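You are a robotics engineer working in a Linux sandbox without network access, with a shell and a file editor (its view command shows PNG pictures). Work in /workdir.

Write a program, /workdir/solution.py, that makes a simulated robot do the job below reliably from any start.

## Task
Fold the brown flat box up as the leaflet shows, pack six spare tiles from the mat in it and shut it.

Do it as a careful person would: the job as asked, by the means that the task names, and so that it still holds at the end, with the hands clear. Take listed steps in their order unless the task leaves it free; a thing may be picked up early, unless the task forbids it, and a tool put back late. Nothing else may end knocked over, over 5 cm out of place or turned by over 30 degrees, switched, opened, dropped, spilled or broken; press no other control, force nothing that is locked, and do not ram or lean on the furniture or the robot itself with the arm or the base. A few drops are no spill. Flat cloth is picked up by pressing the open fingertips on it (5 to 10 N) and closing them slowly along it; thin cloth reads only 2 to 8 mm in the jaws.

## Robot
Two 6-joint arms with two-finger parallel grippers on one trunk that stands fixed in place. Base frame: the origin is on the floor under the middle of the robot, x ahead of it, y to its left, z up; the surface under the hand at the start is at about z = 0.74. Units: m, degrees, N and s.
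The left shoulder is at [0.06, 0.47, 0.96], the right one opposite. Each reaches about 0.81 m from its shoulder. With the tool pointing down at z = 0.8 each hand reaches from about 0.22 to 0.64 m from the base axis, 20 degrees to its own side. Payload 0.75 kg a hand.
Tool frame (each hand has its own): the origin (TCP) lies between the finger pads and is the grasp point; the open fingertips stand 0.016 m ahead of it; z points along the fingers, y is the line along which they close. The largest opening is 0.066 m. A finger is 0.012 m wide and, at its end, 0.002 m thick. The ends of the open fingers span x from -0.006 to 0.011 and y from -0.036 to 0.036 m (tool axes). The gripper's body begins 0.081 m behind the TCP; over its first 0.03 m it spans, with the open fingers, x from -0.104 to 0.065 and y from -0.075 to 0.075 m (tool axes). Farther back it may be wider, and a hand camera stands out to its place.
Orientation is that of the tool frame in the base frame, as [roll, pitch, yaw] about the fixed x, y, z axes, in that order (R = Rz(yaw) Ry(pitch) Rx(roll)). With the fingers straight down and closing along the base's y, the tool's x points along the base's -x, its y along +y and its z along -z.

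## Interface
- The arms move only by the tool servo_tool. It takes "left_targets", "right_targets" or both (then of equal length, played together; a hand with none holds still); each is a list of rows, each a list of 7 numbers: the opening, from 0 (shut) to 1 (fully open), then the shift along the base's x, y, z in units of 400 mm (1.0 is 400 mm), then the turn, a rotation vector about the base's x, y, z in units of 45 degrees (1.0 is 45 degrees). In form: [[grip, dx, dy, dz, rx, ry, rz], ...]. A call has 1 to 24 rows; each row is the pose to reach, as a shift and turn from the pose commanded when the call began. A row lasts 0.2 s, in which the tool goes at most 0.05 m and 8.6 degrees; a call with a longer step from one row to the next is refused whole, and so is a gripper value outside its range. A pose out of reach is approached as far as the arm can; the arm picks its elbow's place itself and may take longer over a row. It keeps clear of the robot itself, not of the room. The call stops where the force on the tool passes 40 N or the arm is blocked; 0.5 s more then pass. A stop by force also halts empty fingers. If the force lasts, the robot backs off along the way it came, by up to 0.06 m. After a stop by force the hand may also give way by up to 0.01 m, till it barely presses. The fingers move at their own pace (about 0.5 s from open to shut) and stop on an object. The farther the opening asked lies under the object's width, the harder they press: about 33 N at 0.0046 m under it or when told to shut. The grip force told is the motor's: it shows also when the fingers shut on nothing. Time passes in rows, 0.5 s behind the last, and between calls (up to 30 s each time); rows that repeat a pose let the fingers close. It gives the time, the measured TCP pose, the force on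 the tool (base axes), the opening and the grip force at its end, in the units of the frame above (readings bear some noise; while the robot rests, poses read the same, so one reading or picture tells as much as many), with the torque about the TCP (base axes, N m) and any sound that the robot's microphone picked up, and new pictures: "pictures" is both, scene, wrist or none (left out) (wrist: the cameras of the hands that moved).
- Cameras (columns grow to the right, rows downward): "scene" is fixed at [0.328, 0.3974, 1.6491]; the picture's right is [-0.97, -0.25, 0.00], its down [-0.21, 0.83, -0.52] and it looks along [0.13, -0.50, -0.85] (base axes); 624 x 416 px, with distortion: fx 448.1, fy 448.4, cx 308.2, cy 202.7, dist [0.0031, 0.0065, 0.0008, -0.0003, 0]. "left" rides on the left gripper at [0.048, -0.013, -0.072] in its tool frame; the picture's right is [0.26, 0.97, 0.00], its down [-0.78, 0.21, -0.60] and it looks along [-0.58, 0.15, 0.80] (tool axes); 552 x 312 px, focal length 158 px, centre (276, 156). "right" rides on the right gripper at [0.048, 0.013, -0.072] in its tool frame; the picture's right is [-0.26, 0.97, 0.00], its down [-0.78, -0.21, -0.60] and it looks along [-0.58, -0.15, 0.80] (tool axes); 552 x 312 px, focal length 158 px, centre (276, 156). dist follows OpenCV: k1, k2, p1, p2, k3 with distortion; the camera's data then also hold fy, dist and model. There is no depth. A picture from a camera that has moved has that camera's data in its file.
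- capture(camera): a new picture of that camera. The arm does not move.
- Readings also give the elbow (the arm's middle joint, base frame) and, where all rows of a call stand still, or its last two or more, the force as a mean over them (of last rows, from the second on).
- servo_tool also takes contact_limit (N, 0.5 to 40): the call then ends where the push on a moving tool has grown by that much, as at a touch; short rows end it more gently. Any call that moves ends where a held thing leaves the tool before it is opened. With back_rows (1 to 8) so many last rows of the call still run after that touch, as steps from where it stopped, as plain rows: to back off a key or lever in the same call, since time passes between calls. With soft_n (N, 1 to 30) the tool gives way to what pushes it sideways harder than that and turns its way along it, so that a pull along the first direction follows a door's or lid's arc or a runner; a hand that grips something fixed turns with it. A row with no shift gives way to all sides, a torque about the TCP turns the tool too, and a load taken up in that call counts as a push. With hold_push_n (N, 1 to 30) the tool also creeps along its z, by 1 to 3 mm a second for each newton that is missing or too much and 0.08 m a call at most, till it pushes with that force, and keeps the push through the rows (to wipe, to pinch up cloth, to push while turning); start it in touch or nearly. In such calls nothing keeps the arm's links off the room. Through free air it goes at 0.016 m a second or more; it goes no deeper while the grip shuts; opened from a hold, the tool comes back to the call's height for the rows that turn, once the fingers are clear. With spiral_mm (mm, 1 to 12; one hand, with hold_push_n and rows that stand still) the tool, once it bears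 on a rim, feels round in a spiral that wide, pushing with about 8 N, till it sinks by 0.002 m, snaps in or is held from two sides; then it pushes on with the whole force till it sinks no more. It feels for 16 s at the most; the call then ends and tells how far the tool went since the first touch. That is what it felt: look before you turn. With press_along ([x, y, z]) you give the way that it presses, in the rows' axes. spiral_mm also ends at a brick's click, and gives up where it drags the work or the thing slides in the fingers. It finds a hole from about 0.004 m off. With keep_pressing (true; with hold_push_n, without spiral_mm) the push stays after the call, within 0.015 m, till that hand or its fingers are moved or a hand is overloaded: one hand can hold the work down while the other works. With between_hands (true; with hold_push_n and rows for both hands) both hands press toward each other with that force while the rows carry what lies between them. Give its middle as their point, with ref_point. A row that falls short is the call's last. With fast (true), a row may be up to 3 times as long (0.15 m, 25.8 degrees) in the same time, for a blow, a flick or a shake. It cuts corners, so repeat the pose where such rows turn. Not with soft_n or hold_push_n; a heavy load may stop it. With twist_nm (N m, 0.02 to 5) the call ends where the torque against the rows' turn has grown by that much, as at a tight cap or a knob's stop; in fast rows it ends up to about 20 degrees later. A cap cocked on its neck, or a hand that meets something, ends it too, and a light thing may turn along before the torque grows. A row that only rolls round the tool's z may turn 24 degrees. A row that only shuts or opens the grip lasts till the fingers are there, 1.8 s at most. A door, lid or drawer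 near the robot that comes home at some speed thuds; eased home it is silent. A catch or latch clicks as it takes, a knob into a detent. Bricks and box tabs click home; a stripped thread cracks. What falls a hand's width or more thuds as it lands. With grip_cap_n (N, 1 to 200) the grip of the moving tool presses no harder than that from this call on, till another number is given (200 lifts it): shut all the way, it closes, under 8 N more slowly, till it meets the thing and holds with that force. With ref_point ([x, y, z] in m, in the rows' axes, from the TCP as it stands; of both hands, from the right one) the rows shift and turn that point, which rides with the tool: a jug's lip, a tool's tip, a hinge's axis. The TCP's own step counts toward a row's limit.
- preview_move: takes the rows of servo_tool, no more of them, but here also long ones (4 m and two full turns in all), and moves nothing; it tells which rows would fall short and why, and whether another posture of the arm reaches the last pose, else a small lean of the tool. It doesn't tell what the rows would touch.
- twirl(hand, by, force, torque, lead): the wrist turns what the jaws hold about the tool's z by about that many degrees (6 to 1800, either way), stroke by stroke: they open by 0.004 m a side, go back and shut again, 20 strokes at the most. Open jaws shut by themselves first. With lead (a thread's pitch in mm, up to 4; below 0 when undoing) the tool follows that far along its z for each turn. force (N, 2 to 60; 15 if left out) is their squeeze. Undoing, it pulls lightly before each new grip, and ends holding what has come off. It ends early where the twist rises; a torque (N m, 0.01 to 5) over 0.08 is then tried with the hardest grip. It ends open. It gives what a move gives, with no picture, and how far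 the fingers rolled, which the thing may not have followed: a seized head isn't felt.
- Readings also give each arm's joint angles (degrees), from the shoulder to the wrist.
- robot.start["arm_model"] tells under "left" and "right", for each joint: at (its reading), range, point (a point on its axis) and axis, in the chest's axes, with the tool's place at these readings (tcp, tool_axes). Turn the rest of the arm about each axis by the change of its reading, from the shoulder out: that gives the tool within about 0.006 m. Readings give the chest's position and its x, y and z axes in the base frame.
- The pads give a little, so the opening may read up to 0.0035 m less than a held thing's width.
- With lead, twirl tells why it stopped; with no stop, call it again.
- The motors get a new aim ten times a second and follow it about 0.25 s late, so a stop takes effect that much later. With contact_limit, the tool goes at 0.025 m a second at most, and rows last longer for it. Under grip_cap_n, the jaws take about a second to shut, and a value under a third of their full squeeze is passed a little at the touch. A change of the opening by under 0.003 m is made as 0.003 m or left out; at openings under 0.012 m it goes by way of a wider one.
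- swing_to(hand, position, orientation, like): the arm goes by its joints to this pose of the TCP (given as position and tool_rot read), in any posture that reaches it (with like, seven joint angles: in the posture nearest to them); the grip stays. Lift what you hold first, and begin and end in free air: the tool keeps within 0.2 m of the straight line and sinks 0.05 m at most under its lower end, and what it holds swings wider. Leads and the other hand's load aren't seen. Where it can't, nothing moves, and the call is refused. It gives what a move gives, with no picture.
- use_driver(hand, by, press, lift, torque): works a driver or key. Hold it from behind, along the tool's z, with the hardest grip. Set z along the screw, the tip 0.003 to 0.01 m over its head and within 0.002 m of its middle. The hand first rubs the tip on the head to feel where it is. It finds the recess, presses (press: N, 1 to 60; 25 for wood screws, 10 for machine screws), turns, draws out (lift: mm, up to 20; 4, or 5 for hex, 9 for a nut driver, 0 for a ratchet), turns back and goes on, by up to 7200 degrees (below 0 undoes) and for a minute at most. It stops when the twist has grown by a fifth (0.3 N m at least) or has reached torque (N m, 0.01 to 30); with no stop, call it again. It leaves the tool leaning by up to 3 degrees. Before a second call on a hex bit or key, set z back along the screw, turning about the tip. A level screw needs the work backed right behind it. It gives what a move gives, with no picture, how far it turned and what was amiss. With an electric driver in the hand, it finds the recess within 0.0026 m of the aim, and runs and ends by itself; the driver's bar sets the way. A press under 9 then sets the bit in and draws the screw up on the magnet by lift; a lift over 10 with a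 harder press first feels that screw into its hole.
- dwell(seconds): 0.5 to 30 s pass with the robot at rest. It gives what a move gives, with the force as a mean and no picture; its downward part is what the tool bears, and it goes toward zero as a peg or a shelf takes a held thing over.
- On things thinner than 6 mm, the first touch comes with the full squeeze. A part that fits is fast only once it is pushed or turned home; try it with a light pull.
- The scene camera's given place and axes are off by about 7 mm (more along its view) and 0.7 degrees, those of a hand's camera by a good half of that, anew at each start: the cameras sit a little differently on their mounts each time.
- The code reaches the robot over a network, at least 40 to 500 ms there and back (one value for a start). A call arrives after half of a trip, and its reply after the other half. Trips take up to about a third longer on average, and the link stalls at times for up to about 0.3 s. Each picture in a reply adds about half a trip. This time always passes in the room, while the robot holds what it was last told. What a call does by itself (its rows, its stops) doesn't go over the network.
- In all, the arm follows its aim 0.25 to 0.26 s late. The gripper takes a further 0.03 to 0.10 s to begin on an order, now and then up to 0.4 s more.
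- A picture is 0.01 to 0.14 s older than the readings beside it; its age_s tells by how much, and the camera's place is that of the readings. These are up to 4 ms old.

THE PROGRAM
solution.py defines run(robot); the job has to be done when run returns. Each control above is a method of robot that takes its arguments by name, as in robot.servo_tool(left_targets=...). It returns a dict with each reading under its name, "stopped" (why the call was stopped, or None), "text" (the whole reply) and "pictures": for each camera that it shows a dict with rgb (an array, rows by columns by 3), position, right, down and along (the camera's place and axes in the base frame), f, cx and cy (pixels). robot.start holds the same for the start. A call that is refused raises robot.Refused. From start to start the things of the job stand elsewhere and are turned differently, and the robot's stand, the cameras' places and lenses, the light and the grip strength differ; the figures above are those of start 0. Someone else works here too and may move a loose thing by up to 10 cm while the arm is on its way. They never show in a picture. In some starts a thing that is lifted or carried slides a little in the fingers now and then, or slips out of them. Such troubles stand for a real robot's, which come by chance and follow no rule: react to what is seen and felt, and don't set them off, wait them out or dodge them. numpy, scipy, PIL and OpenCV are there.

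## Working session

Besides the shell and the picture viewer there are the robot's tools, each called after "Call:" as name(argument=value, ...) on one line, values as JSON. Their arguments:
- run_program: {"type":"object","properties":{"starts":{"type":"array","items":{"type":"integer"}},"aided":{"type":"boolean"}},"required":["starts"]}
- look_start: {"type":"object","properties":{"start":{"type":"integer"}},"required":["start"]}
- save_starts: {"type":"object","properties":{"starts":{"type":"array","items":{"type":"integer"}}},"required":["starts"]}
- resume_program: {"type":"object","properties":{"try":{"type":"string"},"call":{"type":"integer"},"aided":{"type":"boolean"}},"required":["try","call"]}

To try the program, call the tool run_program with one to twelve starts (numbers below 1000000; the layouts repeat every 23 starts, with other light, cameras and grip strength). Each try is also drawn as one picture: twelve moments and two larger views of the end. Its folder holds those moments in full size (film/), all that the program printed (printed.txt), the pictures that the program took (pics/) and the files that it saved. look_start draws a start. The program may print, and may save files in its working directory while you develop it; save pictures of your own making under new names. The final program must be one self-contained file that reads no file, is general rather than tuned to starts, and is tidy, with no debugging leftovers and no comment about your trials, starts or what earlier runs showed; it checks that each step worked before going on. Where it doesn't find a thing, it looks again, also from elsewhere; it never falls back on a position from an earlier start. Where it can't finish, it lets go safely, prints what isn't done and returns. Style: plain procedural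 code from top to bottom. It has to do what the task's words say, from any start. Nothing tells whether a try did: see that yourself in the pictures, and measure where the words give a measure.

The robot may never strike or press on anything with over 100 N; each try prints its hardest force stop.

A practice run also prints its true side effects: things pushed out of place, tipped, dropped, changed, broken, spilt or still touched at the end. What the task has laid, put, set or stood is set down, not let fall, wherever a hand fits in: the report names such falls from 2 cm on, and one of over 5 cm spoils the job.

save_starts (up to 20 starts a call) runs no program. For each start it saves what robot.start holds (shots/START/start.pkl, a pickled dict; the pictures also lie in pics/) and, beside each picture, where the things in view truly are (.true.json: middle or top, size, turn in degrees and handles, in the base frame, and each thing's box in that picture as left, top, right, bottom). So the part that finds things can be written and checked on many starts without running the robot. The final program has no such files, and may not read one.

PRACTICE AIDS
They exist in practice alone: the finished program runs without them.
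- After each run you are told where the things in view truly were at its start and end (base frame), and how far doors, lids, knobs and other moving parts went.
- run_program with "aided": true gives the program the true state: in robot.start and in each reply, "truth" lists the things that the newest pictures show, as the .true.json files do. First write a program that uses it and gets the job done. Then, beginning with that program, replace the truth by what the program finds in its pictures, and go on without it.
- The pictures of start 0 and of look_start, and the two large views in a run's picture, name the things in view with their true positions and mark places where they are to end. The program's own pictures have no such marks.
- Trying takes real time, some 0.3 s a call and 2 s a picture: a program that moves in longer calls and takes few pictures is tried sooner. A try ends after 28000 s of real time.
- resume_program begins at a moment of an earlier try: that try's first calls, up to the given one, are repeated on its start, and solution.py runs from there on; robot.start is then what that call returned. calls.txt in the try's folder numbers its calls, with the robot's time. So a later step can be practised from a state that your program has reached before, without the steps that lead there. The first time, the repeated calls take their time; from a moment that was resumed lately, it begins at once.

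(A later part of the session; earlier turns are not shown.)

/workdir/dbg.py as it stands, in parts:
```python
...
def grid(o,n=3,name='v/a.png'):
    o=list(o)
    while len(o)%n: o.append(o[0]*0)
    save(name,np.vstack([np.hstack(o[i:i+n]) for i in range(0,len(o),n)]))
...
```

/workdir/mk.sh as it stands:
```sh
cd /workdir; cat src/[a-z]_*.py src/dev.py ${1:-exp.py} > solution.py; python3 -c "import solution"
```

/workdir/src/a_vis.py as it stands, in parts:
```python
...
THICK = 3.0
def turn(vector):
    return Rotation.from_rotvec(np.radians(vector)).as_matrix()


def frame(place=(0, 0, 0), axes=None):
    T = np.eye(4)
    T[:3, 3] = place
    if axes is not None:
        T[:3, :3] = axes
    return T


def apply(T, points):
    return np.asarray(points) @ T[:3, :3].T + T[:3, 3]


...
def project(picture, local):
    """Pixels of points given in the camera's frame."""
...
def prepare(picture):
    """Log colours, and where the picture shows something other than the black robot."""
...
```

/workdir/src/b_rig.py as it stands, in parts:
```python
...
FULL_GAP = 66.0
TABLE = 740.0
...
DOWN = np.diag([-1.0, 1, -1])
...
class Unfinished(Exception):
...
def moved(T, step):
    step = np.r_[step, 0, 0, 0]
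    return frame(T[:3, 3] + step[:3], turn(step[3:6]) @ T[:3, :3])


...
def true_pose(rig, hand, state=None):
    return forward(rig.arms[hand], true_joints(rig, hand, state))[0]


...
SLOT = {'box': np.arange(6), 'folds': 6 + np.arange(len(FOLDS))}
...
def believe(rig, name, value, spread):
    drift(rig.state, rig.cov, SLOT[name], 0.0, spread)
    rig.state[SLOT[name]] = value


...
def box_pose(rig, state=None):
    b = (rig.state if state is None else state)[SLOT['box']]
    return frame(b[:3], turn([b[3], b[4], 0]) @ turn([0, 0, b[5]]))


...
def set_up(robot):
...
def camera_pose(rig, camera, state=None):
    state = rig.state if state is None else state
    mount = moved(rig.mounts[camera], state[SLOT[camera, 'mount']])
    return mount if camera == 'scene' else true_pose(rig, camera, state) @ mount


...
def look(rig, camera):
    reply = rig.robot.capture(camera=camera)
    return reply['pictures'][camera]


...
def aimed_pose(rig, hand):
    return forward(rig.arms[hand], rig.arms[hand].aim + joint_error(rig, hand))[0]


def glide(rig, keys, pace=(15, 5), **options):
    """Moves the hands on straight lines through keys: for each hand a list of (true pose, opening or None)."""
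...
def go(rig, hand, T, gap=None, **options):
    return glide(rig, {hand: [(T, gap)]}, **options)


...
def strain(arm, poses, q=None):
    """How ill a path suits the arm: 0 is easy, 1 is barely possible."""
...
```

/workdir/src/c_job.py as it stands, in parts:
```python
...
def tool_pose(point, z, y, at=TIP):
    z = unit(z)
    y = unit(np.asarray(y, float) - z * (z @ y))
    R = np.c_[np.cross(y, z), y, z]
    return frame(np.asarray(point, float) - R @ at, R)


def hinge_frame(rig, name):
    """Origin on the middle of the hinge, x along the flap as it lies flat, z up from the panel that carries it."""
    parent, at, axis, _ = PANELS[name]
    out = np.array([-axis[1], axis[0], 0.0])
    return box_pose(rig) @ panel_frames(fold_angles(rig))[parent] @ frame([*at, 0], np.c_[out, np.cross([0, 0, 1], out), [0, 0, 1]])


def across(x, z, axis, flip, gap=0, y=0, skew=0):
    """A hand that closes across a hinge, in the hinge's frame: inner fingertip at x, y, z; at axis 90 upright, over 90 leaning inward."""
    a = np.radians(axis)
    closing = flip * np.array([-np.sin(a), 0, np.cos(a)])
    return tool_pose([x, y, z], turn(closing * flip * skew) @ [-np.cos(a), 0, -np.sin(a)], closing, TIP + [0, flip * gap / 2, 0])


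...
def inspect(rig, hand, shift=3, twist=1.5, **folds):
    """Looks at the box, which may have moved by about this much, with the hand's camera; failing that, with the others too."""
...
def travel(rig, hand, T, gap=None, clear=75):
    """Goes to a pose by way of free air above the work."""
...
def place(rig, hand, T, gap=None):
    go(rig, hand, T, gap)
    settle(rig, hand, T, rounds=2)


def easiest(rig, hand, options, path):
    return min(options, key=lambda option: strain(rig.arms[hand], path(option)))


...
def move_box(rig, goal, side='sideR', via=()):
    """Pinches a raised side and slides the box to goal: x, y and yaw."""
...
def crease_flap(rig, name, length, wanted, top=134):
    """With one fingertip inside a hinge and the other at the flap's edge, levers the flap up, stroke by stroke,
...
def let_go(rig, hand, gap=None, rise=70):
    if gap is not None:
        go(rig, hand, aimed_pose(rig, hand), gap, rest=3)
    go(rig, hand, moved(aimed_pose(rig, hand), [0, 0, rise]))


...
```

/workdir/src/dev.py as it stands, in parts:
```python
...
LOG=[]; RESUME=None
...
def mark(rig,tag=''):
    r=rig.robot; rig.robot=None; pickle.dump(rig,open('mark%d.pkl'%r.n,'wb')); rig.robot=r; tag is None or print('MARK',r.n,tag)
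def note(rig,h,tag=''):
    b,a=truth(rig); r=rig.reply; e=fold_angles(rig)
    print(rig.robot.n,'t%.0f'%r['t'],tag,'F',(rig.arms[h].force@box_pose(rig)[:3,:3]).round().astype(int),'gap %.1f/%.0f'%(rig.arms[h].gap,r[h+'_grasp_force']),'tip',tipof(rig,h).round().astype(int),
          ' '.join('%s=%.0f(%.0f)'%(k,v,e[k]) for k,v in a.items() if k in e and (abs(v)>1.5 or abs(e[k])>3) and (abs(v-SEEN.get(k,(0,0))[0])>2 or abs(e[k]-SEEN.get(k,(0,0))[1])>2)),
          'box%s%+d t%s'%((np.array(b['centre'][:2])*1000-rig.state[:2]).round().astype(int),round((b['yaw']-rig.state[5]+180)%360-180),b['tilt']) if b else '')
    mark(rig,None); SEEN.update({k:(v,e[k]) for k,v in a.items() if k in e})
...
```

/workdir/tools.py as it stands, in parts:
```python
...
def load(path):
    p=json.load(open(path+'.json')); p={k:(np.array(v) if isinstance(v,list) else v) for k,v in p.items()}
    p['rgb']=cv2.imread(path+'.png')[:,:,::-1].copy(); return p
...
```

```bash
cd /workdir; cat dbg.py tools.py | head -60; cat > t9.py <<'E'
from dbg import *
o=[]
for s in (0,6,7,10,14,16,20,5):
  for c in ('scene','left'):
    p=load('shots/%d/pics/000_%s'%(s,c)); L=np.log(cv2.GaussianBlur(p['rgb'].astype(np.float32),(0,0),0.8)+12)
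    r=1.0*(L[...,0]-L[...,1])-0.5*(L[...,1]-L[...,2]); r-=np.median(r)
    a=cv2.resize(p['rgb'],(312,208)); b=cv2.resize(cv2.applyColorMap(np.clip(128+r*200,0,255).astype(np.uint8),cv2.COLORMAP_JET)[...,::-1].copy(),(312,208))
    o+= [a,b]
grid(o,4)
E
python3 t9.py
```

```text
from solution import *
from tools import load,save
def draw(p,view,angles={},sc=1,col=(0,0,255),im=None):
    if im is None: im=cv2.resize(p['rgb'],None,fx=sc,fy=sc,interpolation=cv2.INTER_CUBIC)
    F=panel_frames(angles); eye=np.linalg.inv(view)[:3,3]
    for n,T in F.items():
        c=np.array(PANELS[n][3],float); z=1.5*np.sign(apply(np.linalg.inv(T),eye)[2])
        for a,b in zip(c,np.roll(c,-1,0)):
            P=np.linspace(a,b,max(2,int(np.linalg.norm(b-a)/4))); P=apply(T,np.c_[P,np.full(len(P),z)]); L=apply(view,P)
            for u in project(p,L[(L[:,2]>15)&~hidden(P,eye,F)]):
                if np.abs(u).max()<3000: cv2.circle(im,tuple(np.int32(np.rint((u+.5)*sc-.5))),0 if sc==1 else 1,col,-1)
    return im
def grid(o,n=3,name='v/a.png'):
    o=list(o)
    while len(o)%n: o.append(o[0]*0)
    save(name,np.vstack([np.hstack(o[i:i+n]) for i in range(0,len(o),n)]))
def boxT(c,yaw): return frame([c[0]*1000,c[1]*1000,740],turn([0,0,yaw]))
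import json,pickle,cv2,numpy as np
def load(path):
    p=json.load(open(path+'.json')); p={k:(np.array(v) if isinstance(v,list) else v) for k,v in p.items()}
    p['rgb']=cv2.imread(path+'.png')[:,:,::-1].copy(); return p
def proj(p,P):
    d=np.asarray(P)-p['position']; z=d@p['along']; x=d@p['right']/z; y=d@p['down']/z
    if 'dist' in p:
        k1,k2,p1,p2,k3=p['dist']; r=x*x+y*y; s=1+k1*r+k2*r*r+k3*r**3
        x,y=x*s+2*p1*x*y+p2*(r+2*x*x),y*s+p1*(r+2*y*y)+2*p2*x*y
    return np.stack([p['cx']+p['f']*x,p['cy']+p.get('fy',p['f'])*y],-1)
def top(p,c,yaw,xr=(-.17,.17),yr=(-.2,.32),res=.0005,z=.743):
    X,Y=np.meshgrid(np.arange(*xr,res),np.arange(yr[1],yr[0],-res)); y=np.radians(yaw)
    P=np.stack([c[0]+X*np.cos(y)-Y*np.sin(y),c[1]+X*np.sin(y)+Y*np.cos(y),X*0+z],-1)
    u=proj(p,P).astype(np.float32)-.5
    return cv2.remap(p['rgb'],u[...,0],u[...,1],cv2.INTER_CUBIC)
def save(n,im): cv2.imwrite(n,im[:,:,::-1])
```

View /workdir/v/a.png

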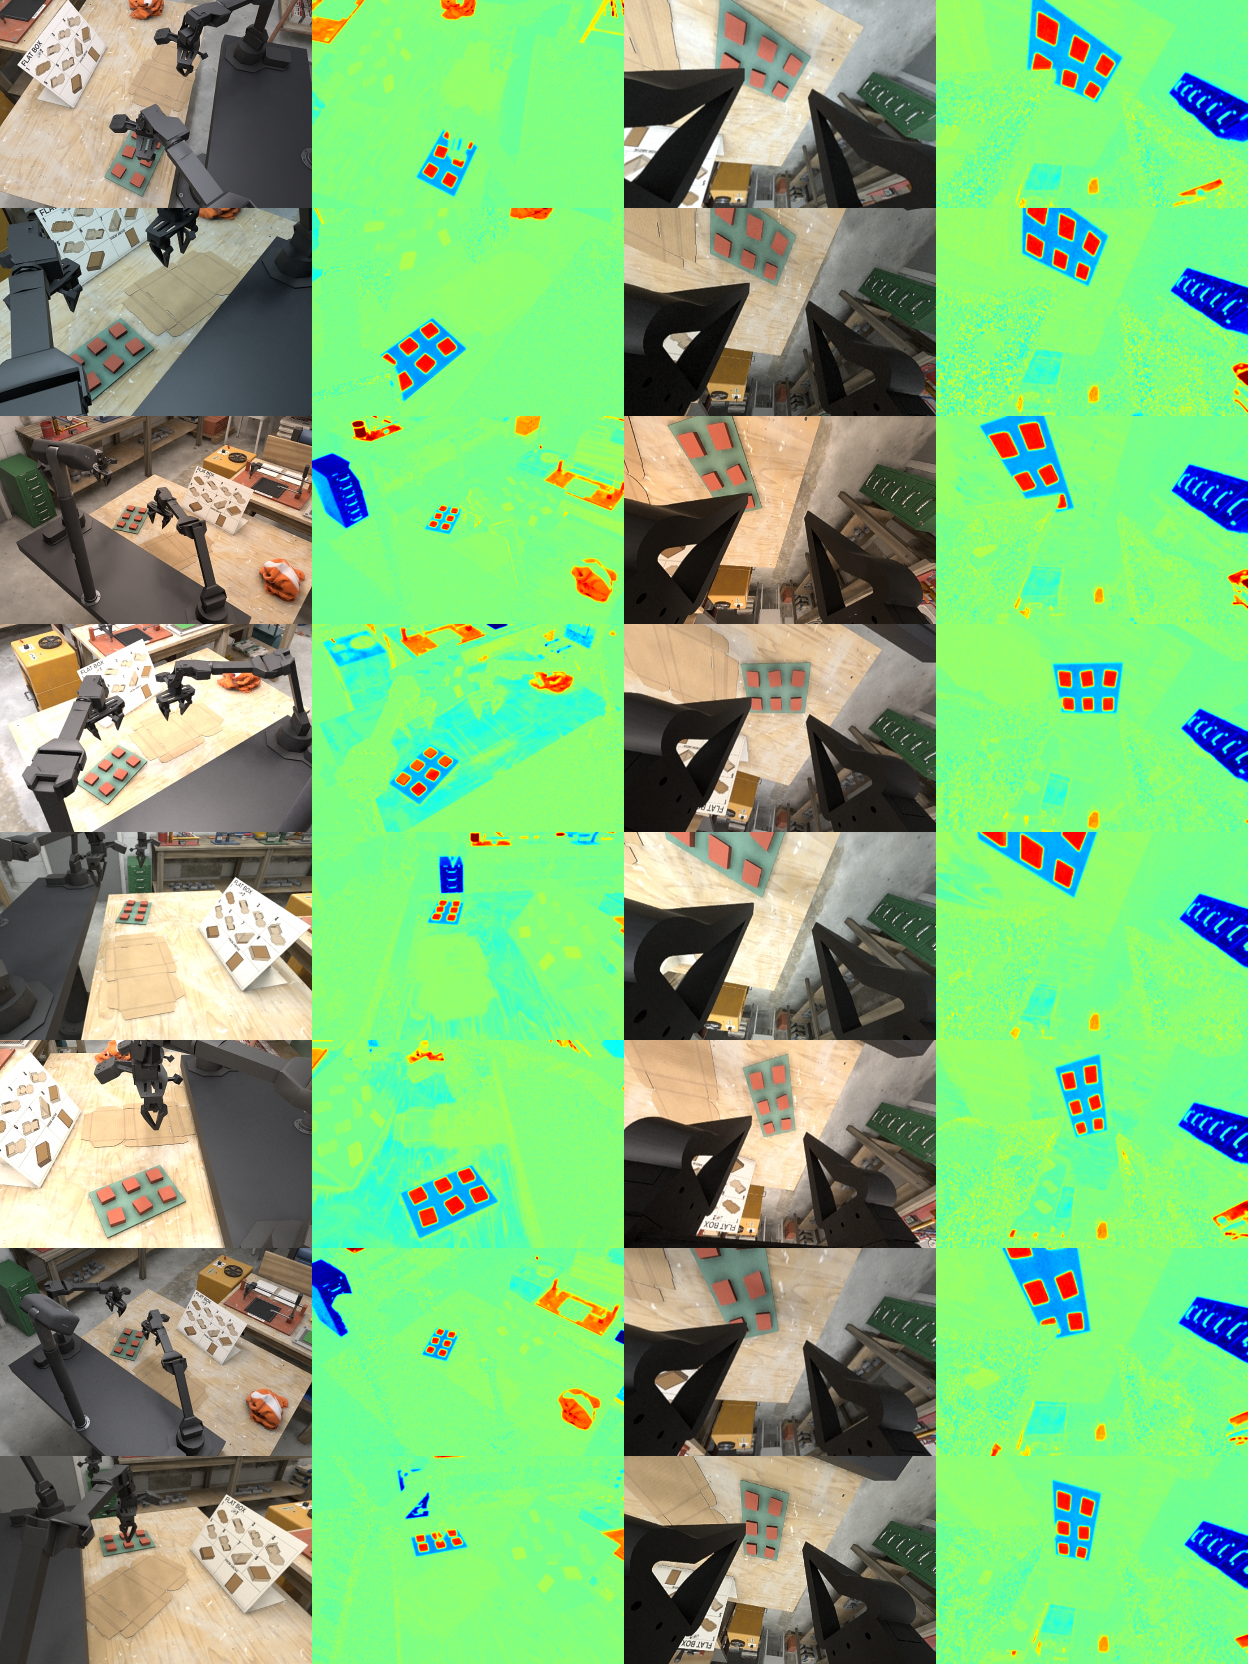

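```bash
cd /workdir; cat > src/d_tiles.py <<'E'


# ---------------------------------------------------------------- tiles
TILE = (45.0, 18.0)
MAT_TOP = 8.0
SLOTS = [(x, y) for y in (-17, 41) for x in (53, 0, -53)]


def redness(picture):
    """About 0.45 on tiles, -0.3 on the mat and 0 elsewhere; then where the picture is not hidden by the robot."""
    L = np.log(cv2.GaussianBlur(picture['rgb'].astype(np.float32), (0, 0), 0.8) + 12)
    red, clear = L[..., 0] - 1.5 * L[..., 1] + 0.5 * L[..., 2], prepare(picture)[..., 3]
    return np.dstack([red - np.median(red[clear > 0]), clear])


def from_above(rig, camera, picture, image, xs, ys, height):
    """The image laid on a level grid: rows go along x, columns along y."""
    X, Y = np.meshgrid(xs, ys, indexing='ij')
    local = apply(np.linalg.inv(camera_pose(rig, camera)), np.dstack([X, Y, np.full(X.shape, TABLE + height)]))
    pixels = np.where(local[..., 2:] > 20, np.clip(project(picture, local), -9, 9999), -9)
    return cv2.remap(image, pixels.astype(np.float32), None, cv2.INTER_LINEAR)


def square_kernel(yaw, step):
    axis = np.arange(-int(40 / step), int(40 / step) + 1) * step
    X, Y = np.meshgrid(axis, axis, indexing='ij')
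    c, s = np.cos(np.radians(yaw)), np.sin(np.radians(yaw))
    out = np.maximum(np.abs(c * X + s * Y), np.abs(c * Y - s * X)) - TILE[0] / 2
    inside, ring = np.clip(-out / 2, 0, 1) * (0.3 + np.exp(out / 5)), np.clip(out / 2, 0, 1) * np.clip((6 - out) / 2, 0, 1)
    return (inside / inside.sum() - 0.6 * ring / ring.sum()).astype(np.float32)


def find_tiles(rig, camera, picture, middle, reach, step=1.5):
    """The tiles in a square of the table, as (x, y, yaw, height of what they lie on)."""
    image, found = redness(picture), []
    xs, ys = (c + np.arange(-reach - 40, reach + 40, step) for c in middle[:2])
    yaws = np.arange(0, 90, 5.0)
    for level in (MAT_TOP, THICK / 2):
        top, foot = (from_above(rig, camera, picture, image, xs, ys, level + z) for z in (TILE[1], 0))
        red = [np.where(v[..., 1] > 0.5, np.clip((v[..., 0] - 0.08) / 0.2, 0, 1), 0.4) for v in (top, foot)]
        solid = np.minimum(*red).astype(np.float32)
        green = cv2.blur((foot[..., 0] * foot[..., 1] < -0.13).astype(np.float32), (int(80 / step),) * 2)
        scores = np.array([cv2.filter2D(solid, -1, square_kernel(yaw, step)) for yaw in yaws])
        best = cv2.GaussianBlur(scores.max(0), (0, 0), 0.7)
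        while best.max() > 0.5:
            i, j = np.unravel_index(best.argmax(), best.shape)
            best[np.hypot(*np.meshgrid(xs - xs[i], ys - ys[j], indexing='ij')) < 41] = 0
            yaw = np.degrees(np.angle(np.exp(20 * scores[:, i, j] + 4j * np.radians(yaws)).sum())) / 4
            if (green[i, j] > 0.12) == (level == MAT_TOP) and all(np.hypot(xs[i] - t[0], ys[j] - t[1]) > 30 for t in found):
                found.append(np.array([xs[i], ys[j], yaw, level]))
    return found
E
sh mk.sh; cat > t10.py <<'E'
from dbg import *
import json,time
class R: pass
for s in range(23):
    r=R(); r.start=pickle.load(open('shots/%d/start.pkl'%s,'rb')); rig=set_up(r); o=''
    T={}
    for c in ('scene','left'):
        for t in json.load(open('shots/%d/pics/000_%s.true.json'%(s,c)))['things']:
            if 'tile' in t['name']: T[tuple(t['centre'])]=t['yaw']
    for c in ('scene','left'):
        t0=time.time(); f=find_tiles(rig,c,r.start['pictures'][c],(420,100),260,2); e=[]
        for x in f:
            k=min(T,key=lambda k:np.hypot(k[0]*1000-x[0],k[1]*1000-x[1])); e.append('%d/%d%s'%(np.hypot(k[0]*1000-x[0],k[1]*1000-x[1]),(T[k]-x[2]+45)%90-45,'' if x[3]==8 else 'T'))
        o+=' %s %s |'%(c,' '.join(e))
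    print(s,len(T),o,'%.1f'%(time.time()-t0))
E
python3 t10.py
```

```text
0 6  scene 15/0 13/0 14/0 | left 26/1 20/1 18/1 22/0 20/1 30/3 | 0.2
1 6  scene 15/-1 16/-1 17/-1 16/-5 16/-3 15/-1 | left 10/0 9/0 10/0 8/0 9/0 10/1 | 0.2
2 6  scene 23/5 24/3 29/1 28/4 25/9 | left 23/3 27/2 22/3 28/3 25/2 31/4 | 0.2
3 6  scene 16/0 17/3 18/0 15/4 15/3 16/-1 | left 6/0 5/0 9/0 5/0 7/0 7/0 | 0.2
4 6  scene 10/0 11/0 9/0 9/0 8/0 10/-1 | left 10/1 13/0 12/0 14/0 13/1 | 0.2
5 6  scene 10/0 12/0 8/0 9/0 11/-3 | left 8/-1 8/-1 11/-2 13/-2 11/-2 14/-2 | 0.2
6 6  scene 9/0 8/0 8/0 8/0 17/10 | left 12/1 14/2 20/1 16/2 18/2 16/2 | 0.2
7 6  scene 29/1 34/0 30/0 34/1 32/-1 | left 32/-4 26/-3 20/-4 23/-3 | 0.2
8 6  scene 14/0 17/10 16/0 | left 8/0 9/0 10/0 8/0 8/0 10/1 | 0.2
9 6  scene 4/0 7/-2 3/0 6/-2 8/-1 5/1 | left 11/-1 9/-1 13/-1 12/-1 15/-2 16/-2 | 0.2
10 6  scene 20/-1 19/0 21/0 19/0 20/0 20/-1 | left 32/3 29/4 32/5 24/4 27/4 18/4 | 0.2
11 6  scene 21/1 20/1 25/3 25/1 24/7 19/2 | left 17/4 28/4 24/3 19/4 24/4 | 0.2
12 6  scene 5/-2 8/0 5/0 8/-1 2/0 7/0 | left 15/3 18/2 13/2 20/2 24/1 | 0.2
13 6  scene 14/0 15/0 16/0 14/0 18/0 17/-1 | left 18/0 16/0 21/0 17/0 | 0.2
14 6  scene 14/0 15/2 12/-4 22/0 12/1 22/-1 | left 12/1 12/1 12/2 | 0.2
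15 6  scene 13/0 14/0 12/0 14/0 14/0 14/0 | left 8/0 10/-1 9/0 13/-1 | 0.2
16 6  scene 20/-1 20/-1 21/-1 22/-1 24/-1 24/-1 | left 15/-1 16/0 13/-2 14/0 13/-1 15/-1 | 0.2
17 6  scene 25/0 21/0 21/-1 24/0 27/0 24/2 | left 31/5 23/5 28/5 42/3 41/5 | 0.2
18 6  scene 8/0 8/2 8/-2 8/0 | left 8/0 10/0 10/0 | 0.2
19 6  scene 13/0 14/0 14/0 15/-1 14/0 16/-1 | left 22/-1 30/-1 24/-2 32/-1 | 0.2
20 6  scene 19/1 15/1 16/0 18/3 16/0 19/1 | left 22/-2 26/-2 18/-2 | 0.2
21 6  scene 5/-1 4/-3 4/-1 6/-1 4/-1 6/1 | left 10/0 11/0 15/0 18/2 13/0 | 0.2
22 6  scene 1/1 1/0 2/-2 1/2 3/-4 0/0 | left 24/0 25/0 26/0 25/0 25/0 26/0 | 0.2
```

```bash
cd /workdir; cat >> src/d_tiles.py <<'E'


def tile_frame(tile, quarter=0):
    return frame([tile[0], tile[1], TABLE + tile[3]], turn([0, 0, tile[2] + 90 * quarter]))


def nearest_tile(rig, hand, spot, reach, packed=()):
    """Looks with the hand's camera for the loose tile nearest to a spot."""
    tiles = find_tiles(rig, hand, look(rig, hand), spot, reach, 1 if reach < 150 else 2)
    tiles = [t for t in tiles if all(np.hypot(*(t - slot_place(rig, slot))[:2]) > 22 for slot in packed)]
    return min(tiles, key=lambda t: np.hypot(*(t[:2] - spot[:2])), default=None)


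def slot_place(rig, slot):
    return np.array([*apply(box_pose(rig), [*slot, 0])[:2], rig.state[SLOT['box'][5]], THICK])


def park(rig, hand):
    travel(rig, hand, frame([300, 290, 950] if hand == 'left' else [300, -400, 930], DOWN), FULL_GAP)


def carry_tile(rig, hand, tile, goal, quarters, packed):
    """Takes a tile and sets it down at goal(), turned by one of these quarter turns. False if the tile was not found or was lost."""
    arm, up = rig.arms[hand], [0, 0, 60]
    grip = lambda pitch: tool_pose([0, 0, 6], turn([0, pitch, 0]) @ [0, 0, -1], [0, 1, 0])
    path = lambda a, b, pitch: [moved(tile_frame(spot, quarter) @ grip(pitch), up) for spot, quarter in ((tile, a), (goal(), b))]
    for _ in range(3):
        for pitch in (0, 14, 28):
            a, b = easiest(rig, hand, [(a, b) for a in range(4) for b in quarters], lambda ab: path(*ab, pitch))
            if strain(arm, path(a, b, pitch)) < 0.6:
                break
        travel(rig, hand, path(a, b, pitch)[0], FULL_GAP, clear=60)
        seen = nearest_tile(rig, hand, tile, 130, packed)
        if seen is None:
            return False
        seen[2] = tile[2] + (seen[2] - tile[2] + 45) % 90 - 45
        tile, off = seen, np.hypot(*(seen - tile)[:2])
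        if off < 25:
            break
    above, over = path(a, b, pitch)
    place(rig, hand, moved(above, [0, 0, -35]))
    go(rig, hand, moved(above, -np.array(up)), pace=(8, 4))
    go(rig, hand, aimed_pose(rig, hand), 0, rest=4, grip_cap_n=25)
    note(rig, hand, 'gripped')
    if abs(arm.gap - TILE[0]) > 5 or not glide(rig, {hand: [(above, 0), (over, 0)]}, pace=(15, 6)) or abs(arm.gap - TILE[0]) > 5:
        let_go(rig, hand, FULL_GAP, 60 if true_pose(rig, hand)[2, 3] < TABLE + 60 else 0)
        return False
    place(rig, hand, moved(path(a, b, pitch)[1], [0, 0, -12]))
    go(rig, hand, moved(path(a, b, pitch)[1], [0, 0, -62]), pace=(7, 4), rest=1)
    note(rig, hand, 'lowered')
    go(rig, hand, aimed_pose(rig, hand), TILE[0] + 7, rest=3)
    go(rig, hand, moved(aimed_pose(rig, hand), [0, 0, 70]), pace=(10, 4))
    return True


def pack_tiles(rig):
    """The left hand brings each tile from the mat to where the right hand reaches it; the right hand lays it in the box."""
    packed, ferry = [], np.array([350, -55, 25, 0.0])
    for _ in range(14):
        if len(packed) == len(SLOTS):
            return
        slot = SLOTS[len(packed)]
        tile = nearest_tile(rig, 'left', ferry, 380, packed)
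        if tile is None:
            break
        if np.hypot(*(tile[:2] - rig.arms['right'].points[1][:2])) > 570:
            park(rig, 'right')
            carried = carry_tile(rig, 'left', tile, lambda: ferry, range(4), packed)
            park(rig, 'left')
            if not carried:
                continue
            tile = ferry
        if carry_tile(rig, 'right', tile, lambda: slot_place(rig, slot), (0, 2), packed):
            inspect(rig, 'right')
            laid = nearest_tile(rig, 'right', slot_place(rig, slot), 40, packed)
            tilenote(rig, laid, slot)
            if laid is not None and np.hypot(*(laid - slot_place(rig, slot))[:2]) < 10:
                packed.append(slot)
    raise Unfinished('only %d tiles are in the box' % len(packed))
E
cat >> src/dev.py <<'E'
def tilenote(rig,laid,slot):
    B=np.linalg.inv(box_pose(rig)); T=[apply(B,np.array(t['centre'])*1000).round().astype(int).tolist() for t in LOG[-1]['r'].get('truth',[]) if 'tile' in t['name']]
    print(rig.robot.n,'slot',slot,'seen',None if laid is None else apply(B,[*laid[:2],0])[:2].round(),'true',[t for t in T if abs(t[0])<110 and abs(t[1])<80]); mark(rig,None)
E
cat > exp.py <<'E'
RESUME=('046',631)
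def experiment(rig):
    crease_flap(rig,'wingR',33,88)
    crease_flap(rig,'wingL',33,88)
    move_box(rig,(385,-215,205))
    park(rig,'left')
    pack_tiles(rig)
E
sh mk.sh
```

```text
(no output)
```

Call:
resume_program(try="046_start14", call=631, aided=true)

```text
start 14: the program ran to its end; ended at 1756 s after 249 calls; force stops 1, the hardest at 42 N; side effects: none; picture: runs/047_start14/film.png
truly, at the start (base frame, m): brown flat box middle [0.416, -0.17, 0.741], turned -175.0 degrees; spare tile middle [0.389, 0.31, 0.757], turned 162.0 degrees; brown flat box inside top [0.416, -0.172, 0.743], turned -175.0 degrees; spare tile middle [0.434, 0.126, 0.757], turned 165.0 degrees; spare tile middle [0.352, 0.144, 0.757], turned 163.0 degrees; spare tile middle [0.452, 0.209, 0.757], turned 170.0 degrees; spare tile middle [0.37, 0.227, 0.757], turned 175.0 degrees; spare tile middle [0.471, 0.292, 0.757], turned 172.0 degrees; mat middle [0.411, 0.218, 0.744], turned 168.0 degrees; brown flat box right front ear middle [0.285, -0.084, 0.741], turned to -0.0 degrees (shut 90.0, open 0.0); brown flat box right side middle [0.293, -0.181, 0.741], turned to 0.0 degrees (shut 90.0, open 0.0); brown flat box wall top middle [0.405, -0.05, 0.741], turned to -0.0 degrees (shut 90.0, open 0.0); brown flat box front wall middle [0.407, -0.075, 0.741], turned to -0.0 degrees (shut 90.0, open 0.0); brown flat box inner wall middle [0.403, -0.026, 0.741], turned to 0.0 degrees (shut 90.0, open 0.0); brown flat box right back ear middle [0.302, -0.276, 0.741], turned to 0.0 degrees (shut 90.0, open 0.0); brown flat box back wall middle [0.424, -0.265, 0.741], turned to -0.0 degrees (shut 90.0, open 0.0)
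truly, at the end (base frame, m): brown flat box middle [0.386, -0.213, 0.741], turned -155.0 degrees; spare tile middle [0.327, -0.22, 0.752], turned 114.0 degrees; brown flat box inside top [0.386, -0.214, 0.743], turned -155.0 degrees; spare tile middle [0.377, -0.195, 0.752], turned 115.0 degrees; spare tile middle [0.429, -0.174, 0.752], turned 114.0 degrees; spare tile middle [0.358, -0.266, 0.752], turned 114.0 degrees; spare tile middle [0.402, -0.245, 0.752], turned 115.0 degrees; brown flat box back wall middle [0.426, -0.299, 0.742], turned to 0.0 degrees (shut 90.0, open 0.0); brown flat box left back ear middle [0.495, -0.254, 0.763], turned to 57.5 degrees (shut 90.0, open 0.0); brown flat box wall top middle [0.356, -0.148, 0.784], turned to 90.7 degrees (shut 90.0, open 0.0); brown flat box right back ear middle [0.348, -0.322, 0.763], turned to 58.9 degrees (shut 90.0, open 0.0); brown flat box inner wall middle [0.357, -0.152, 0.763], turned to 88.4 degrees (shut 90.0, open 0.0); brown flat box left side middle [0.478, -0.169, 0.763], turned to 89.1 degrees (shut 90.0, open 0.0); brown flat box front wall middle [0.354, -0.145, 0.763], turned to 89.3 degrees (shut 90.0, open 0.0); brown flat box right side middle [0.294, -0.256, 0.763], turned to 89.1 degrees (shut 90.0, open 0.0); brown flat box lid middle [0.465, -0.381, 0.742], turned to -0.0 degrees (shut 90.0, open 0.0)
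truly, parts that move: brown flat box right front ear turns from 90 (shut) to 0 (open) degrees: -0 at the start, -0 to 89.5 on the way, 89.5 at the end; brown flat box right side turns from 90 (shut) to 0 (open) degrees: 0 at the start, 0 to 89.1 on the way, 89.1 at the end; brown flat box wall top turns from 90 (shut) to 0 (open) degrees: -0 at the start, -0 to 90.7 on the way, 90.7 at the end; brown flat box front wall turns from 90 (shut) to 0 (open) degrees: -0 at the start, -0 to 89.3 on the way, 89.3 at the end; brown flat box inner wall turns from 90 (shut) to 0 (open) degrees: 0 at the start, 0 to 88.4 on the way, 88.4 at the end; brown flat box right back ear turns from 90 (shut) to 0 (open) degrees: 0 at the start, 0 to 58.9 on the way, 58.9 at the end; brown flat box back wall turns from 90 (shut) to 0 (open) degrees: -0 at the start, -0.1 to -0 on the way, 0 at the end; brown flat box lid flap turns from 90 (shut) to 0 (open) degrees: 0.3 at the start, 0.3 to 156.4 on the way, 83.6 at the end
tip [-76 187   9] wingL=157(64) box[-3  3]+0 t0
670 t1360 rest F [ 1  0 -3] gap 66.0/0 tip [-112  187   54] wingL=89(87) box[1 3]+0 t0
679 t1377 moved F [ 0  1 -4] gap 62.3/0 tip [100   1  70] rim=91(90) front=89(90) bearL=58(58) box[2 2]+0 t0
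695 t1402 gripped F [ 2 -4  3] gap 44.4/24 tip [-125 -335   15]  box[2 2]+0 t0
699 t1412 lowered F [ 0 -6  5] gap 44.4/25 tip [ -37 -157    8]  box[2 2]+0 t0
711 t1436 gripped F [2 2 6] gap 44.4/24 tip [ -38 -155    7]  box[2 2]+0 t0
716 t1447 lowered F [ 3  0 14] gap 44.4/23 tip [ 54 -17  10]  box[3 2]+0 t0
720 slot (53, -17) seen [ 55. -19.] true [[57, -17, 12]]
731 t1471 gripped F [ 2 -3  4] gap 44.4/24 tip [-175 -399   15] fearR=90(90) box[ 1 -1]+0 t0
737 t1483 lowered F [ 0 -6  3] gap 44.4/24 tip [ -34 -156    7]  box[ 1 -1]+0 t0
748 t1506 gripped F [3 1 6] gap 44.4/24 tip [ -36 -155    6]  box[ 1 -1]+0 t0
  call 749 stopped in row 6 (right hand): the held thing left the tool; the commanded pose is now the measured one
761 t1524 gripped F [-3 -2 12] gap 44.4/24 tip [ -39 -152    8]  box[ 1 -1]+0 t0
764 t1532 lowered F [ 5  1 14] gap 44.4/24 tip [  0 -17  11] wingL=89(90) box[ 1 -1]+0 t0
768 slot (0, -17) seen [  2. -21.] true [[59, -16, 12], [3, -20, 12]]
780 t1558 gripped F [ 2 -2  2] gap 44.4/24 tip [-216 -471   14]  box[-2 -1]+1 t0
786 t1572 lowered F [ 1 -6  4] gap 44.4/24 tip [ -27 -157    6]  box[-2 -1]+1 t0
799 t1598 gripped F [2 1 6] gap 44.4/24 tip [ -29 -156    7]  box[-2 -1]+1 t0
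802 t1607 lowered F [ 1  0 13] gap 44.4/24 tip [-54 -16  11]  box[-2 -1]+1 t0
806 slot (-53, -17) seen [-54. -17.] true [[3, -18, 12], [-53, -16, 12]]
818 t1632 gripped F [ 4 -3  4] gap 44.4/24 tip [-233 -351   14]  box[-2 -3]+1 t0
822 t1642 lowered F [ 0 -6  2] gap 44.4/23 tip [ -30 -156    5]  box[-2 -3]+1 t0
834 t1666 gripped F [3 2 6] gap 44.4/24 tip [ -32 -153    7]  box[-2 -3]+1 t0
839 t1677 lowered F [ 8  2 23] gap 44.4/23 tip [52 40 14]  box[-2 -3]+1 t0
843 slot (53, 41) seen [46. 36.] true [[56, -17, 12], [0, -18, 12], [-56, -15, 12], [48, 38, 12]]
854 t1702 gripped F [ 1 -3  4] gap 44.4/24 tip [-293 -415   14]  box[ 1 -2]+0 t0
858 t1714 lowered F [ 0 -5  2] gap 44.4/24 tip [ -34 -155    6]  box[ 1 -2]+0 t0
870 t1738 gripped F [4 4 4] gap 44.4/24 tip [ -35 -154    7]  box[ 1 -2]+0 t0
875 t1748 lowered F [ 6  1 23] gap 44.4/24 tip [-1 39 13]  box[ 1 -2]+0 t0
879 slot (0, 41) seen [-1. 35.] true [[59, -16, 12], [3, -18, 12], [-53, -15, 12], [50, 39, 12], [1, 38, 12]]
UNFINISHED only 5 tiles are in the box
MARK 880 end
```

```bash
cd /workdir; head -14 runs/047_start14/printed.txt | cut -c1-150; ls runs/047_start14/pics | tail -4; python3 - <<'E'
import cv2,glob,numpy as np
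f=sorted(glob.glob('runs/047_start14/pics/*.png'),key=lambda s:int(s.split('/')[-1].split('_')[0]))[-4:]
o=[cv2.imread(x) for x in f]; cv2.imwrite('v/a.png',np.vstack([np.hstack(o[:2]),np.hstack(o[2:])]))
E
```

```text
643 t1307 shut F [-4  0 17] gap 30.1/5 tip [ 92 186   3] wingR=73(53) bearR=59(59) tuck=84(87) sideR=89(91) wingL=65(64) sideL=89(90) box[-1  1]-1 t0
647 t1316 top F [18  1 34] gap 7.4/10 tip [ 77 186   7] wingR=158(53) box[-1  1]+0 t0
  call 648 stopped in row 2 (right hand): the force on the tool passed its limit at 42 N (the readings are from after the stop); the commanded pose is
650 t1320 rest F [-4  0 -2] gap 66.0/0 tip [120 181  60] wingR=88(85) inner=88(89) box[8 7]-2 t0
663 t1344 shut F [ 3 -2 26] gap 32.4/5 tip [-86 188   2] wingL=75(64) box[-3  3]+0 t0
667 t1354 top F [-6 -1 17] gap 7.4/14 tip [-76 187   9] wingL=157(64) box[-3  3]+0 t0
670 t1360 rest F [ 1  0 -3] gap 66.0/0 tip [-112  187   54] wingL=89(87) box[1 3]+0 t0
679 t1377 moved F [ 0  1 -4] gap 62.3/0 tip [100   1  70] rim=91(90) front=89(90) bearL=58(58) box[2 2]+0 t0
695 t1402 gripped F [ 2 -4  3] gap 44.4/24 tip [-125 -335   15]  box[2 2]+0 t0
699 t1412 lowered F [ 0 -6  5] gap 44.4/25 tip [ -37 -157    8]  box[2 2]+0 t0
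711 t1436 gripped F [2 2 6] gap 44.4/24 tip [ -38 -155    7]  box[2 2]+0 t0
716 t1447 lowered F [ 3  0 14] gap 44.4/23 tip [ 54 -17  10]  box[3 2]+0 t0
720 slot (53, -17) seen [ 55. -19.] true [[57, -17, 12]]
731 t1471 gripped F [ 2 -3  4] gap 44.4/24 tip [-175 -399   15] fearR=90(90) box[ 1 -1]+0 t0
955_right.json
955_right.png
956_left.json
956_left.png
```

View /workdir/v/a.png

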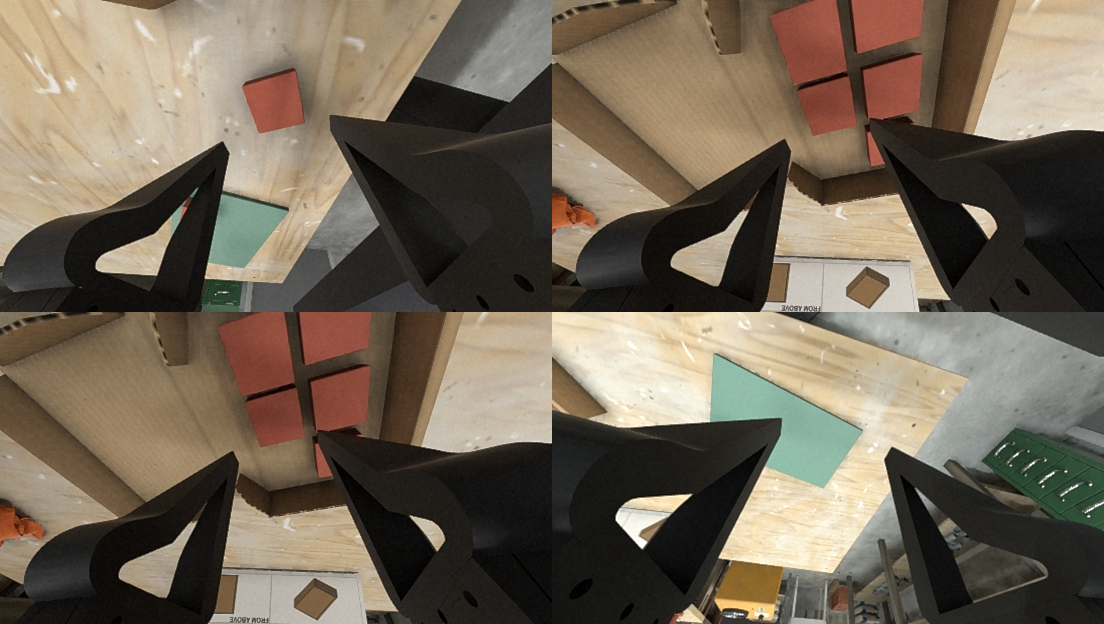

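```bash
cd /workdir
cat > exp.py <<'E'
RESUME=('047',880)
def experiment(rig):
    h='right'; arm=rig.arms[h]
    pol=lambda r,a,c=(0,0): (c[0]+r*np.cos(np.radians(a)),c[1]+r*np.sin(np.radians(a)))
    def P(xz,axis,st,gap=0): return hinge_frame(rig,'back')@across(*xz,axis,st[0],-gap,y=st[2],skew=st[1])
    opts=[(f,s,0) for s in (0,20,-20) for f in (1,-1)]
    st=easiest(rig,h,opts,lambda s:[P(pol(182,a+5),90+a,s) for a in (0,38)])
    print(st,strain(arm,[P(pol(182,a+5),90+a,st) for a in (0,38)]))
    travel(rig,h,P((181,70),90,st),50); inspect(rig,h); note(rig,h,'seen')
    place(rig,h,P(pol(182,5),90,st))
    glide(rig,{h:[(P(pol(182,5),90,st),g) for g in (35,20,0)]},rest=2,grip_cap_n=12); note(rig,h,'pinch')
    for a in (12,25,38):
        go(rig,h,P(pol(182,a+5),90+a,st),0,pace=(8,4)); note(rig,h,'lift%d'%a)
    glide(rig,{h:[(P(pol(182,a+5),90+a,st),g) for a,g in ((26,0),(15,0),(15,25),(15,50))]},pace=(8,4),rest=2); note(rig,h,'open')
    go(rig,h,P(pol(195,40),100,st),pace=(10,4))
    believe(rig,'back',15,5); inspect(rig,h,5,2,lid=3,tuck=3); note(rig,h,'rest')
E
sh mk.sh
```

```text
(no output)
```

Call:
resume_program(try="047_start14", call=880, aided=true)

```text
start 14: the program ran to its end; ended at 1788 s after 15 calls; force stops 1, the hardest at 42 N; side effects: none; picture: runs/048_start14/film.png
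truly, at the start (base frame, m): brown flat box middle [0.416, -0.17, 0.741], turned -175.0 degrees; spare tile middle [0.389, 0.31, 0.757], turned 162.0 degrees; brown flat box inside top [0.416, -0.172, 0.743], turned -175.0 degrees; spare tile middle [0.434, 0.126, 0.757], turned 165.0 degrees; spare tile middle [0.352, 0.144, 0.757], turned 163.0 degrees; spare tile middle [0.452, 0.209, 0.757], turned 170.0 degrees; spare tile middle [0.37, 0.227, 0.757], turned 175.0 degrees; spare tile middle [0.471, 0.292, 0.757], turned 172.0 degrees; mat middle [0.411, 0.218, 0.744], turned 168.0 degrees; brown flat box right front ear middle [0.285, -0.084, 0.741], turned to -0.0 degrees (shut 90.0, open 0.0); brown flat box right side middle [0.293, -0.181, 0.741], turned to 0.0 degrees (shut 90.0, open 0.0); brown flat box wall top middle [0.405, -0.05, 0.741], turned to -0.0 degrees (shut 90.0, open 0.0); brown flat box front wall middle [0.407, -0.075, 0.741], turned to -0.0 degrees (shut 90.0, open 0.0); brown flat box inner wall middle [0.403, -0.026, 0.741], turned to 0.0 degrees (shut 90.0, open 0.0); brown flat box right back ear middle [0.302, -0.276, 0.741], turned to 0.0 degrees (shut 90.0, open 0.0); brown flat box back wall middle [0.424, -0.265, 0.741], turned to -0.0 degrees (shut 90.0, open 0.0)
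truly, at the end (base frame, m): brown flat box middle [0.637, -0.341, 0.742], turned 148.0 degrees; brown flat box inside top [0.636, -0.342, 0.743], turned 148.0 degrees; spare tile middle [0.547, -0.411, 0.752], turned -34.0 degrees; spare tile middle [0.35, -0.056, 0.749], turned -155.0 degrees; spare tile middle [0.355, -0.062, 0.767], turned -155.0 degrees; spare tile middle [0.357, -0.066, 0.785], turned -155.0 degrees; brown flat box lid flap middle [0.5, -0.558, 0.759], turned to 83.8 degrees (shut 90.0, open 0.0); brown flat box lid middle [0.538, -0.499, 0.741], turned to 0.1 degrees (shut 90.0, open 0.0); brown flat box right lid wing middle [0.45, -0.446, 0.757], turned to 70.5 degrees (shut 90.0, open 0.0); brown flat box left lid wing middle [0.619, -0.553, 0.758], turned to 88.5 degrees (shut 90.0, open 0.0); brown flat box back wall middle [0.586, -0.422, 0.742], turned to -0.1 degrees (shut 90.0, open 0.0); brown flat box left back ear middle [0.661, -0.455, 0.763], turned to 57.5 degrees (shut 90.0, open 0.0); orange work t-shirt middle [0.612, -0.718, 0.784], its own corners (two of the hem, then the upper outer ends) [[0.62, -0.812, 0.743], [0.594, -0.708, 0.742], [0.741, -0.799, 0.752], [0.553, -0.787, 0.741]], the middle of its top edge [0.644, -0.608, 0.745], 12% lying open; mat middle [0.412, 0.218, 0.744], turned 168.0 degrees; brown flat box right side middle [0.551, -0.287, 0.763], turned to 89.1 degrees (shut 90.0, open 0.0); brown flat box left side middle [0.723, -0.395, 0.763], turned to 89.1 degrees (shut 90.0, open 0.0)
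truly, parts that move: brown flat box right front ear turns from 90 (shut) to 0 (open) degrees: -0 at the start, -0 to -0 on the way, -0 at the end; brown flat box right side turns from 90 (shut) to 0 (open) degrees: 0 at the start, 0 to 89.1 on the way, 89.1 at the end; brown flat box wall top turns from 90 (shut) to 0 (open) degrees: -0 at the start, -0 to 90.8 on the way, 90.7 at the end; brown flat box front wall turns from 90 (shut) to 0 (open) degrees: -0 at the start, -0 to 89.3 on the way, 89.3 at the end; brown flat box inner wall turns from 90 (shut) to 0 (open) degrees: 0 at the start, 0 to 88.4 on the way, 88.3 at the end; brown flat box right back ear turns from 90 (shut) to 0 (open) degrees: 0 at the start, 0 to 58.9 on the way, 50.7 at the end; brown flat box back wall turns from 90 (shut) to 0 (open) degrees: -0 at the start, -0.1 to 6.1 on the way, -0.1 at the end; brown flat box lid flap turns from 90 (shut) to 0 (open) degrees: 83.7 at the start, 67.6 to 112.5 on the way, 83.8 at the end
(1, 20, 0) 0.24831530279436023
   FIX 885 wingR 70 88
885 t1764 seen F [ 5 -2  1] gap 49.2/0 tip [  5 264  75] tuck=84(90) wingL=88(92) wingR=70(70) bearL=58(58) bearR=59(60) sideL=89(90) box[-7 -6]-1 t0
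889 t1774 pinch F [ 3 -2  1] gap 2.3/10 tip [ 11 270  17] tuck=94(90) sideR=89(90) box[27 -6]-8 t0
890 t1775 lift12 F [-4  2 -3] gap 2.5/11 tip [ 18 272  50] lid=6(0) back=5(0) box[ 37 -12]-11 t3
891 t1778 lift25 F [-5  1 -3] gap 3.2/12 tip [ 27 299  91] tuck=105(90) lid=9(0) box[129 -44]-28 t16
892 t1781 lift38 F [-4  2 -2] gap 2.5/11 tip [ 26 307 129] tuck=112(90) box[209 -78]-41 t36
893 t1785 open F [ 4 -2  1] gap 49.7/0 tip [ 30 355  70] tuck=84(90) bearR=51(60) box[ 248 -130]-55 t0
   FIX 895 back 0 15
   FIX box 895
895 t1787 rest F [ 0  0 -3] gap 49.7/0 tip [ 18 239 132]  box[0 0]+0 t0
MARK 895 end
```

View /workdir/runs/048_start14/film.png

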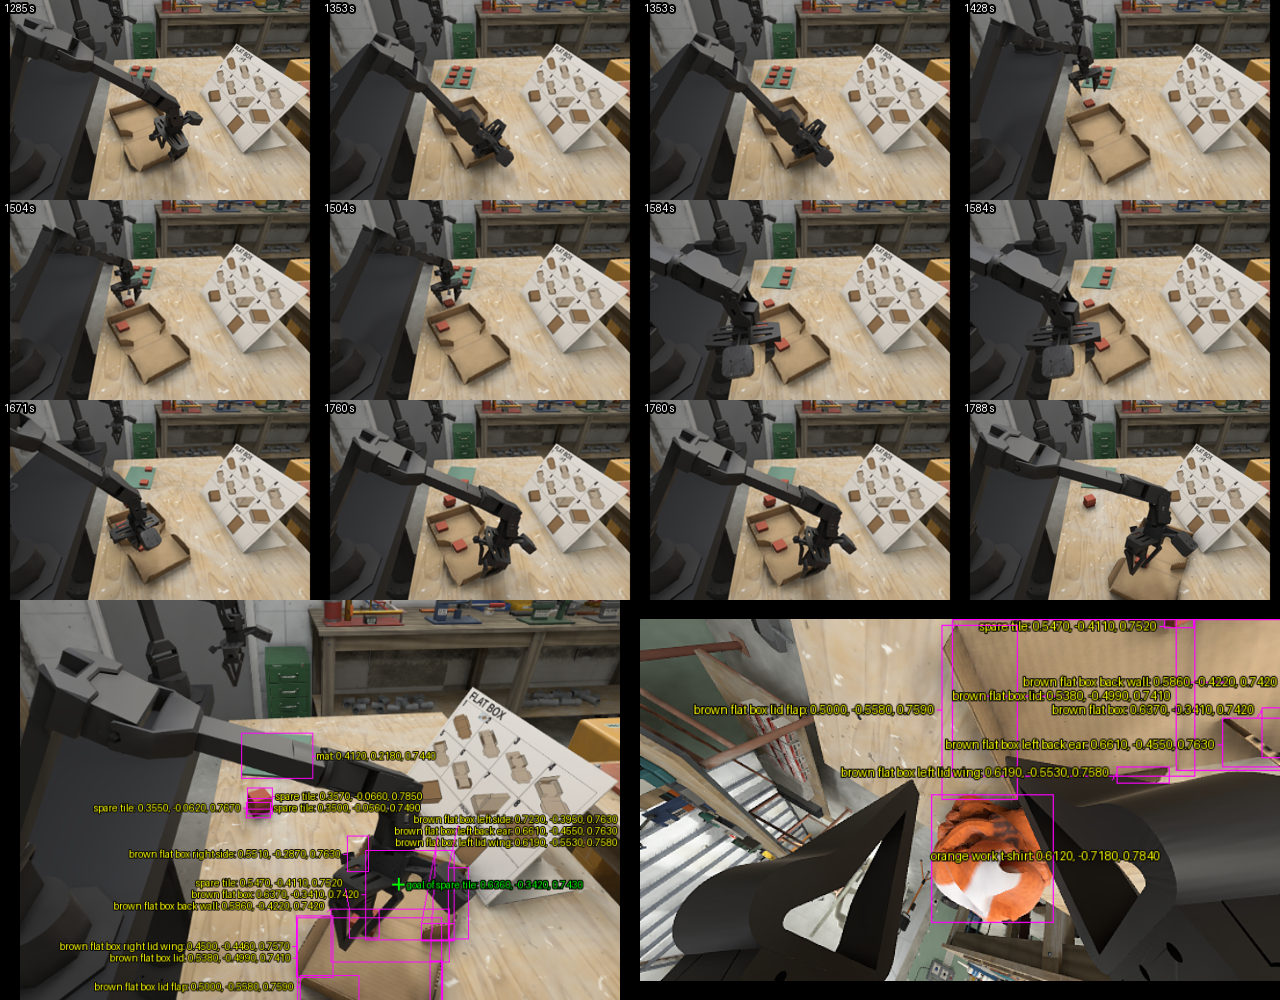

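```bash
cd /workdir; ls runs/048_start14 | head -20; wc -l runs/048_start14/calls.txt runs/047_start14/calls.txt; for n in 640 648 649 700 749 750 752 760 880; do grep -E "^ *$n[ :.]" runs/047_start14/calls.txt | cut -c1-130;  grep -E "^ *$n[ :.]" runs/048_start14/calls.txt | cut -c1-130; done
```

```text
calls.txt
film
film.png
log.pkl
mark885.pkl
mark889.pkl
mark890.pkl
mark891.pkl
mark892.pkl
mark893.pkl
mark895.pkl
pics
printed.txt
solution.py
  895 runs/048_start14/calls.txt
  880 runs/047_start14/calls.txt
 1775 total
640 1297.4 s servo_tool
640 1297.4 s servo_tool
648 1317.2 s servo_tool
648 1317.2 s servo_tool
649 1320.1 s servo_tool
649 1320.1 s servo_tool
700 1414.7 s servo_tool
700 1414.7 s servo_tool
749 1508.4 s servo_tool
749 1510.8 s servo_tool
750 1510.1 s servo_tool
750 1512.4 s servo_tool
752 1511.5 s capture
752 1513.8 s capture
760 1521.5 s servo_tool
760 1524.0 s servo_tool
880 1755.4 s capture
880 1752.1 s capture
```

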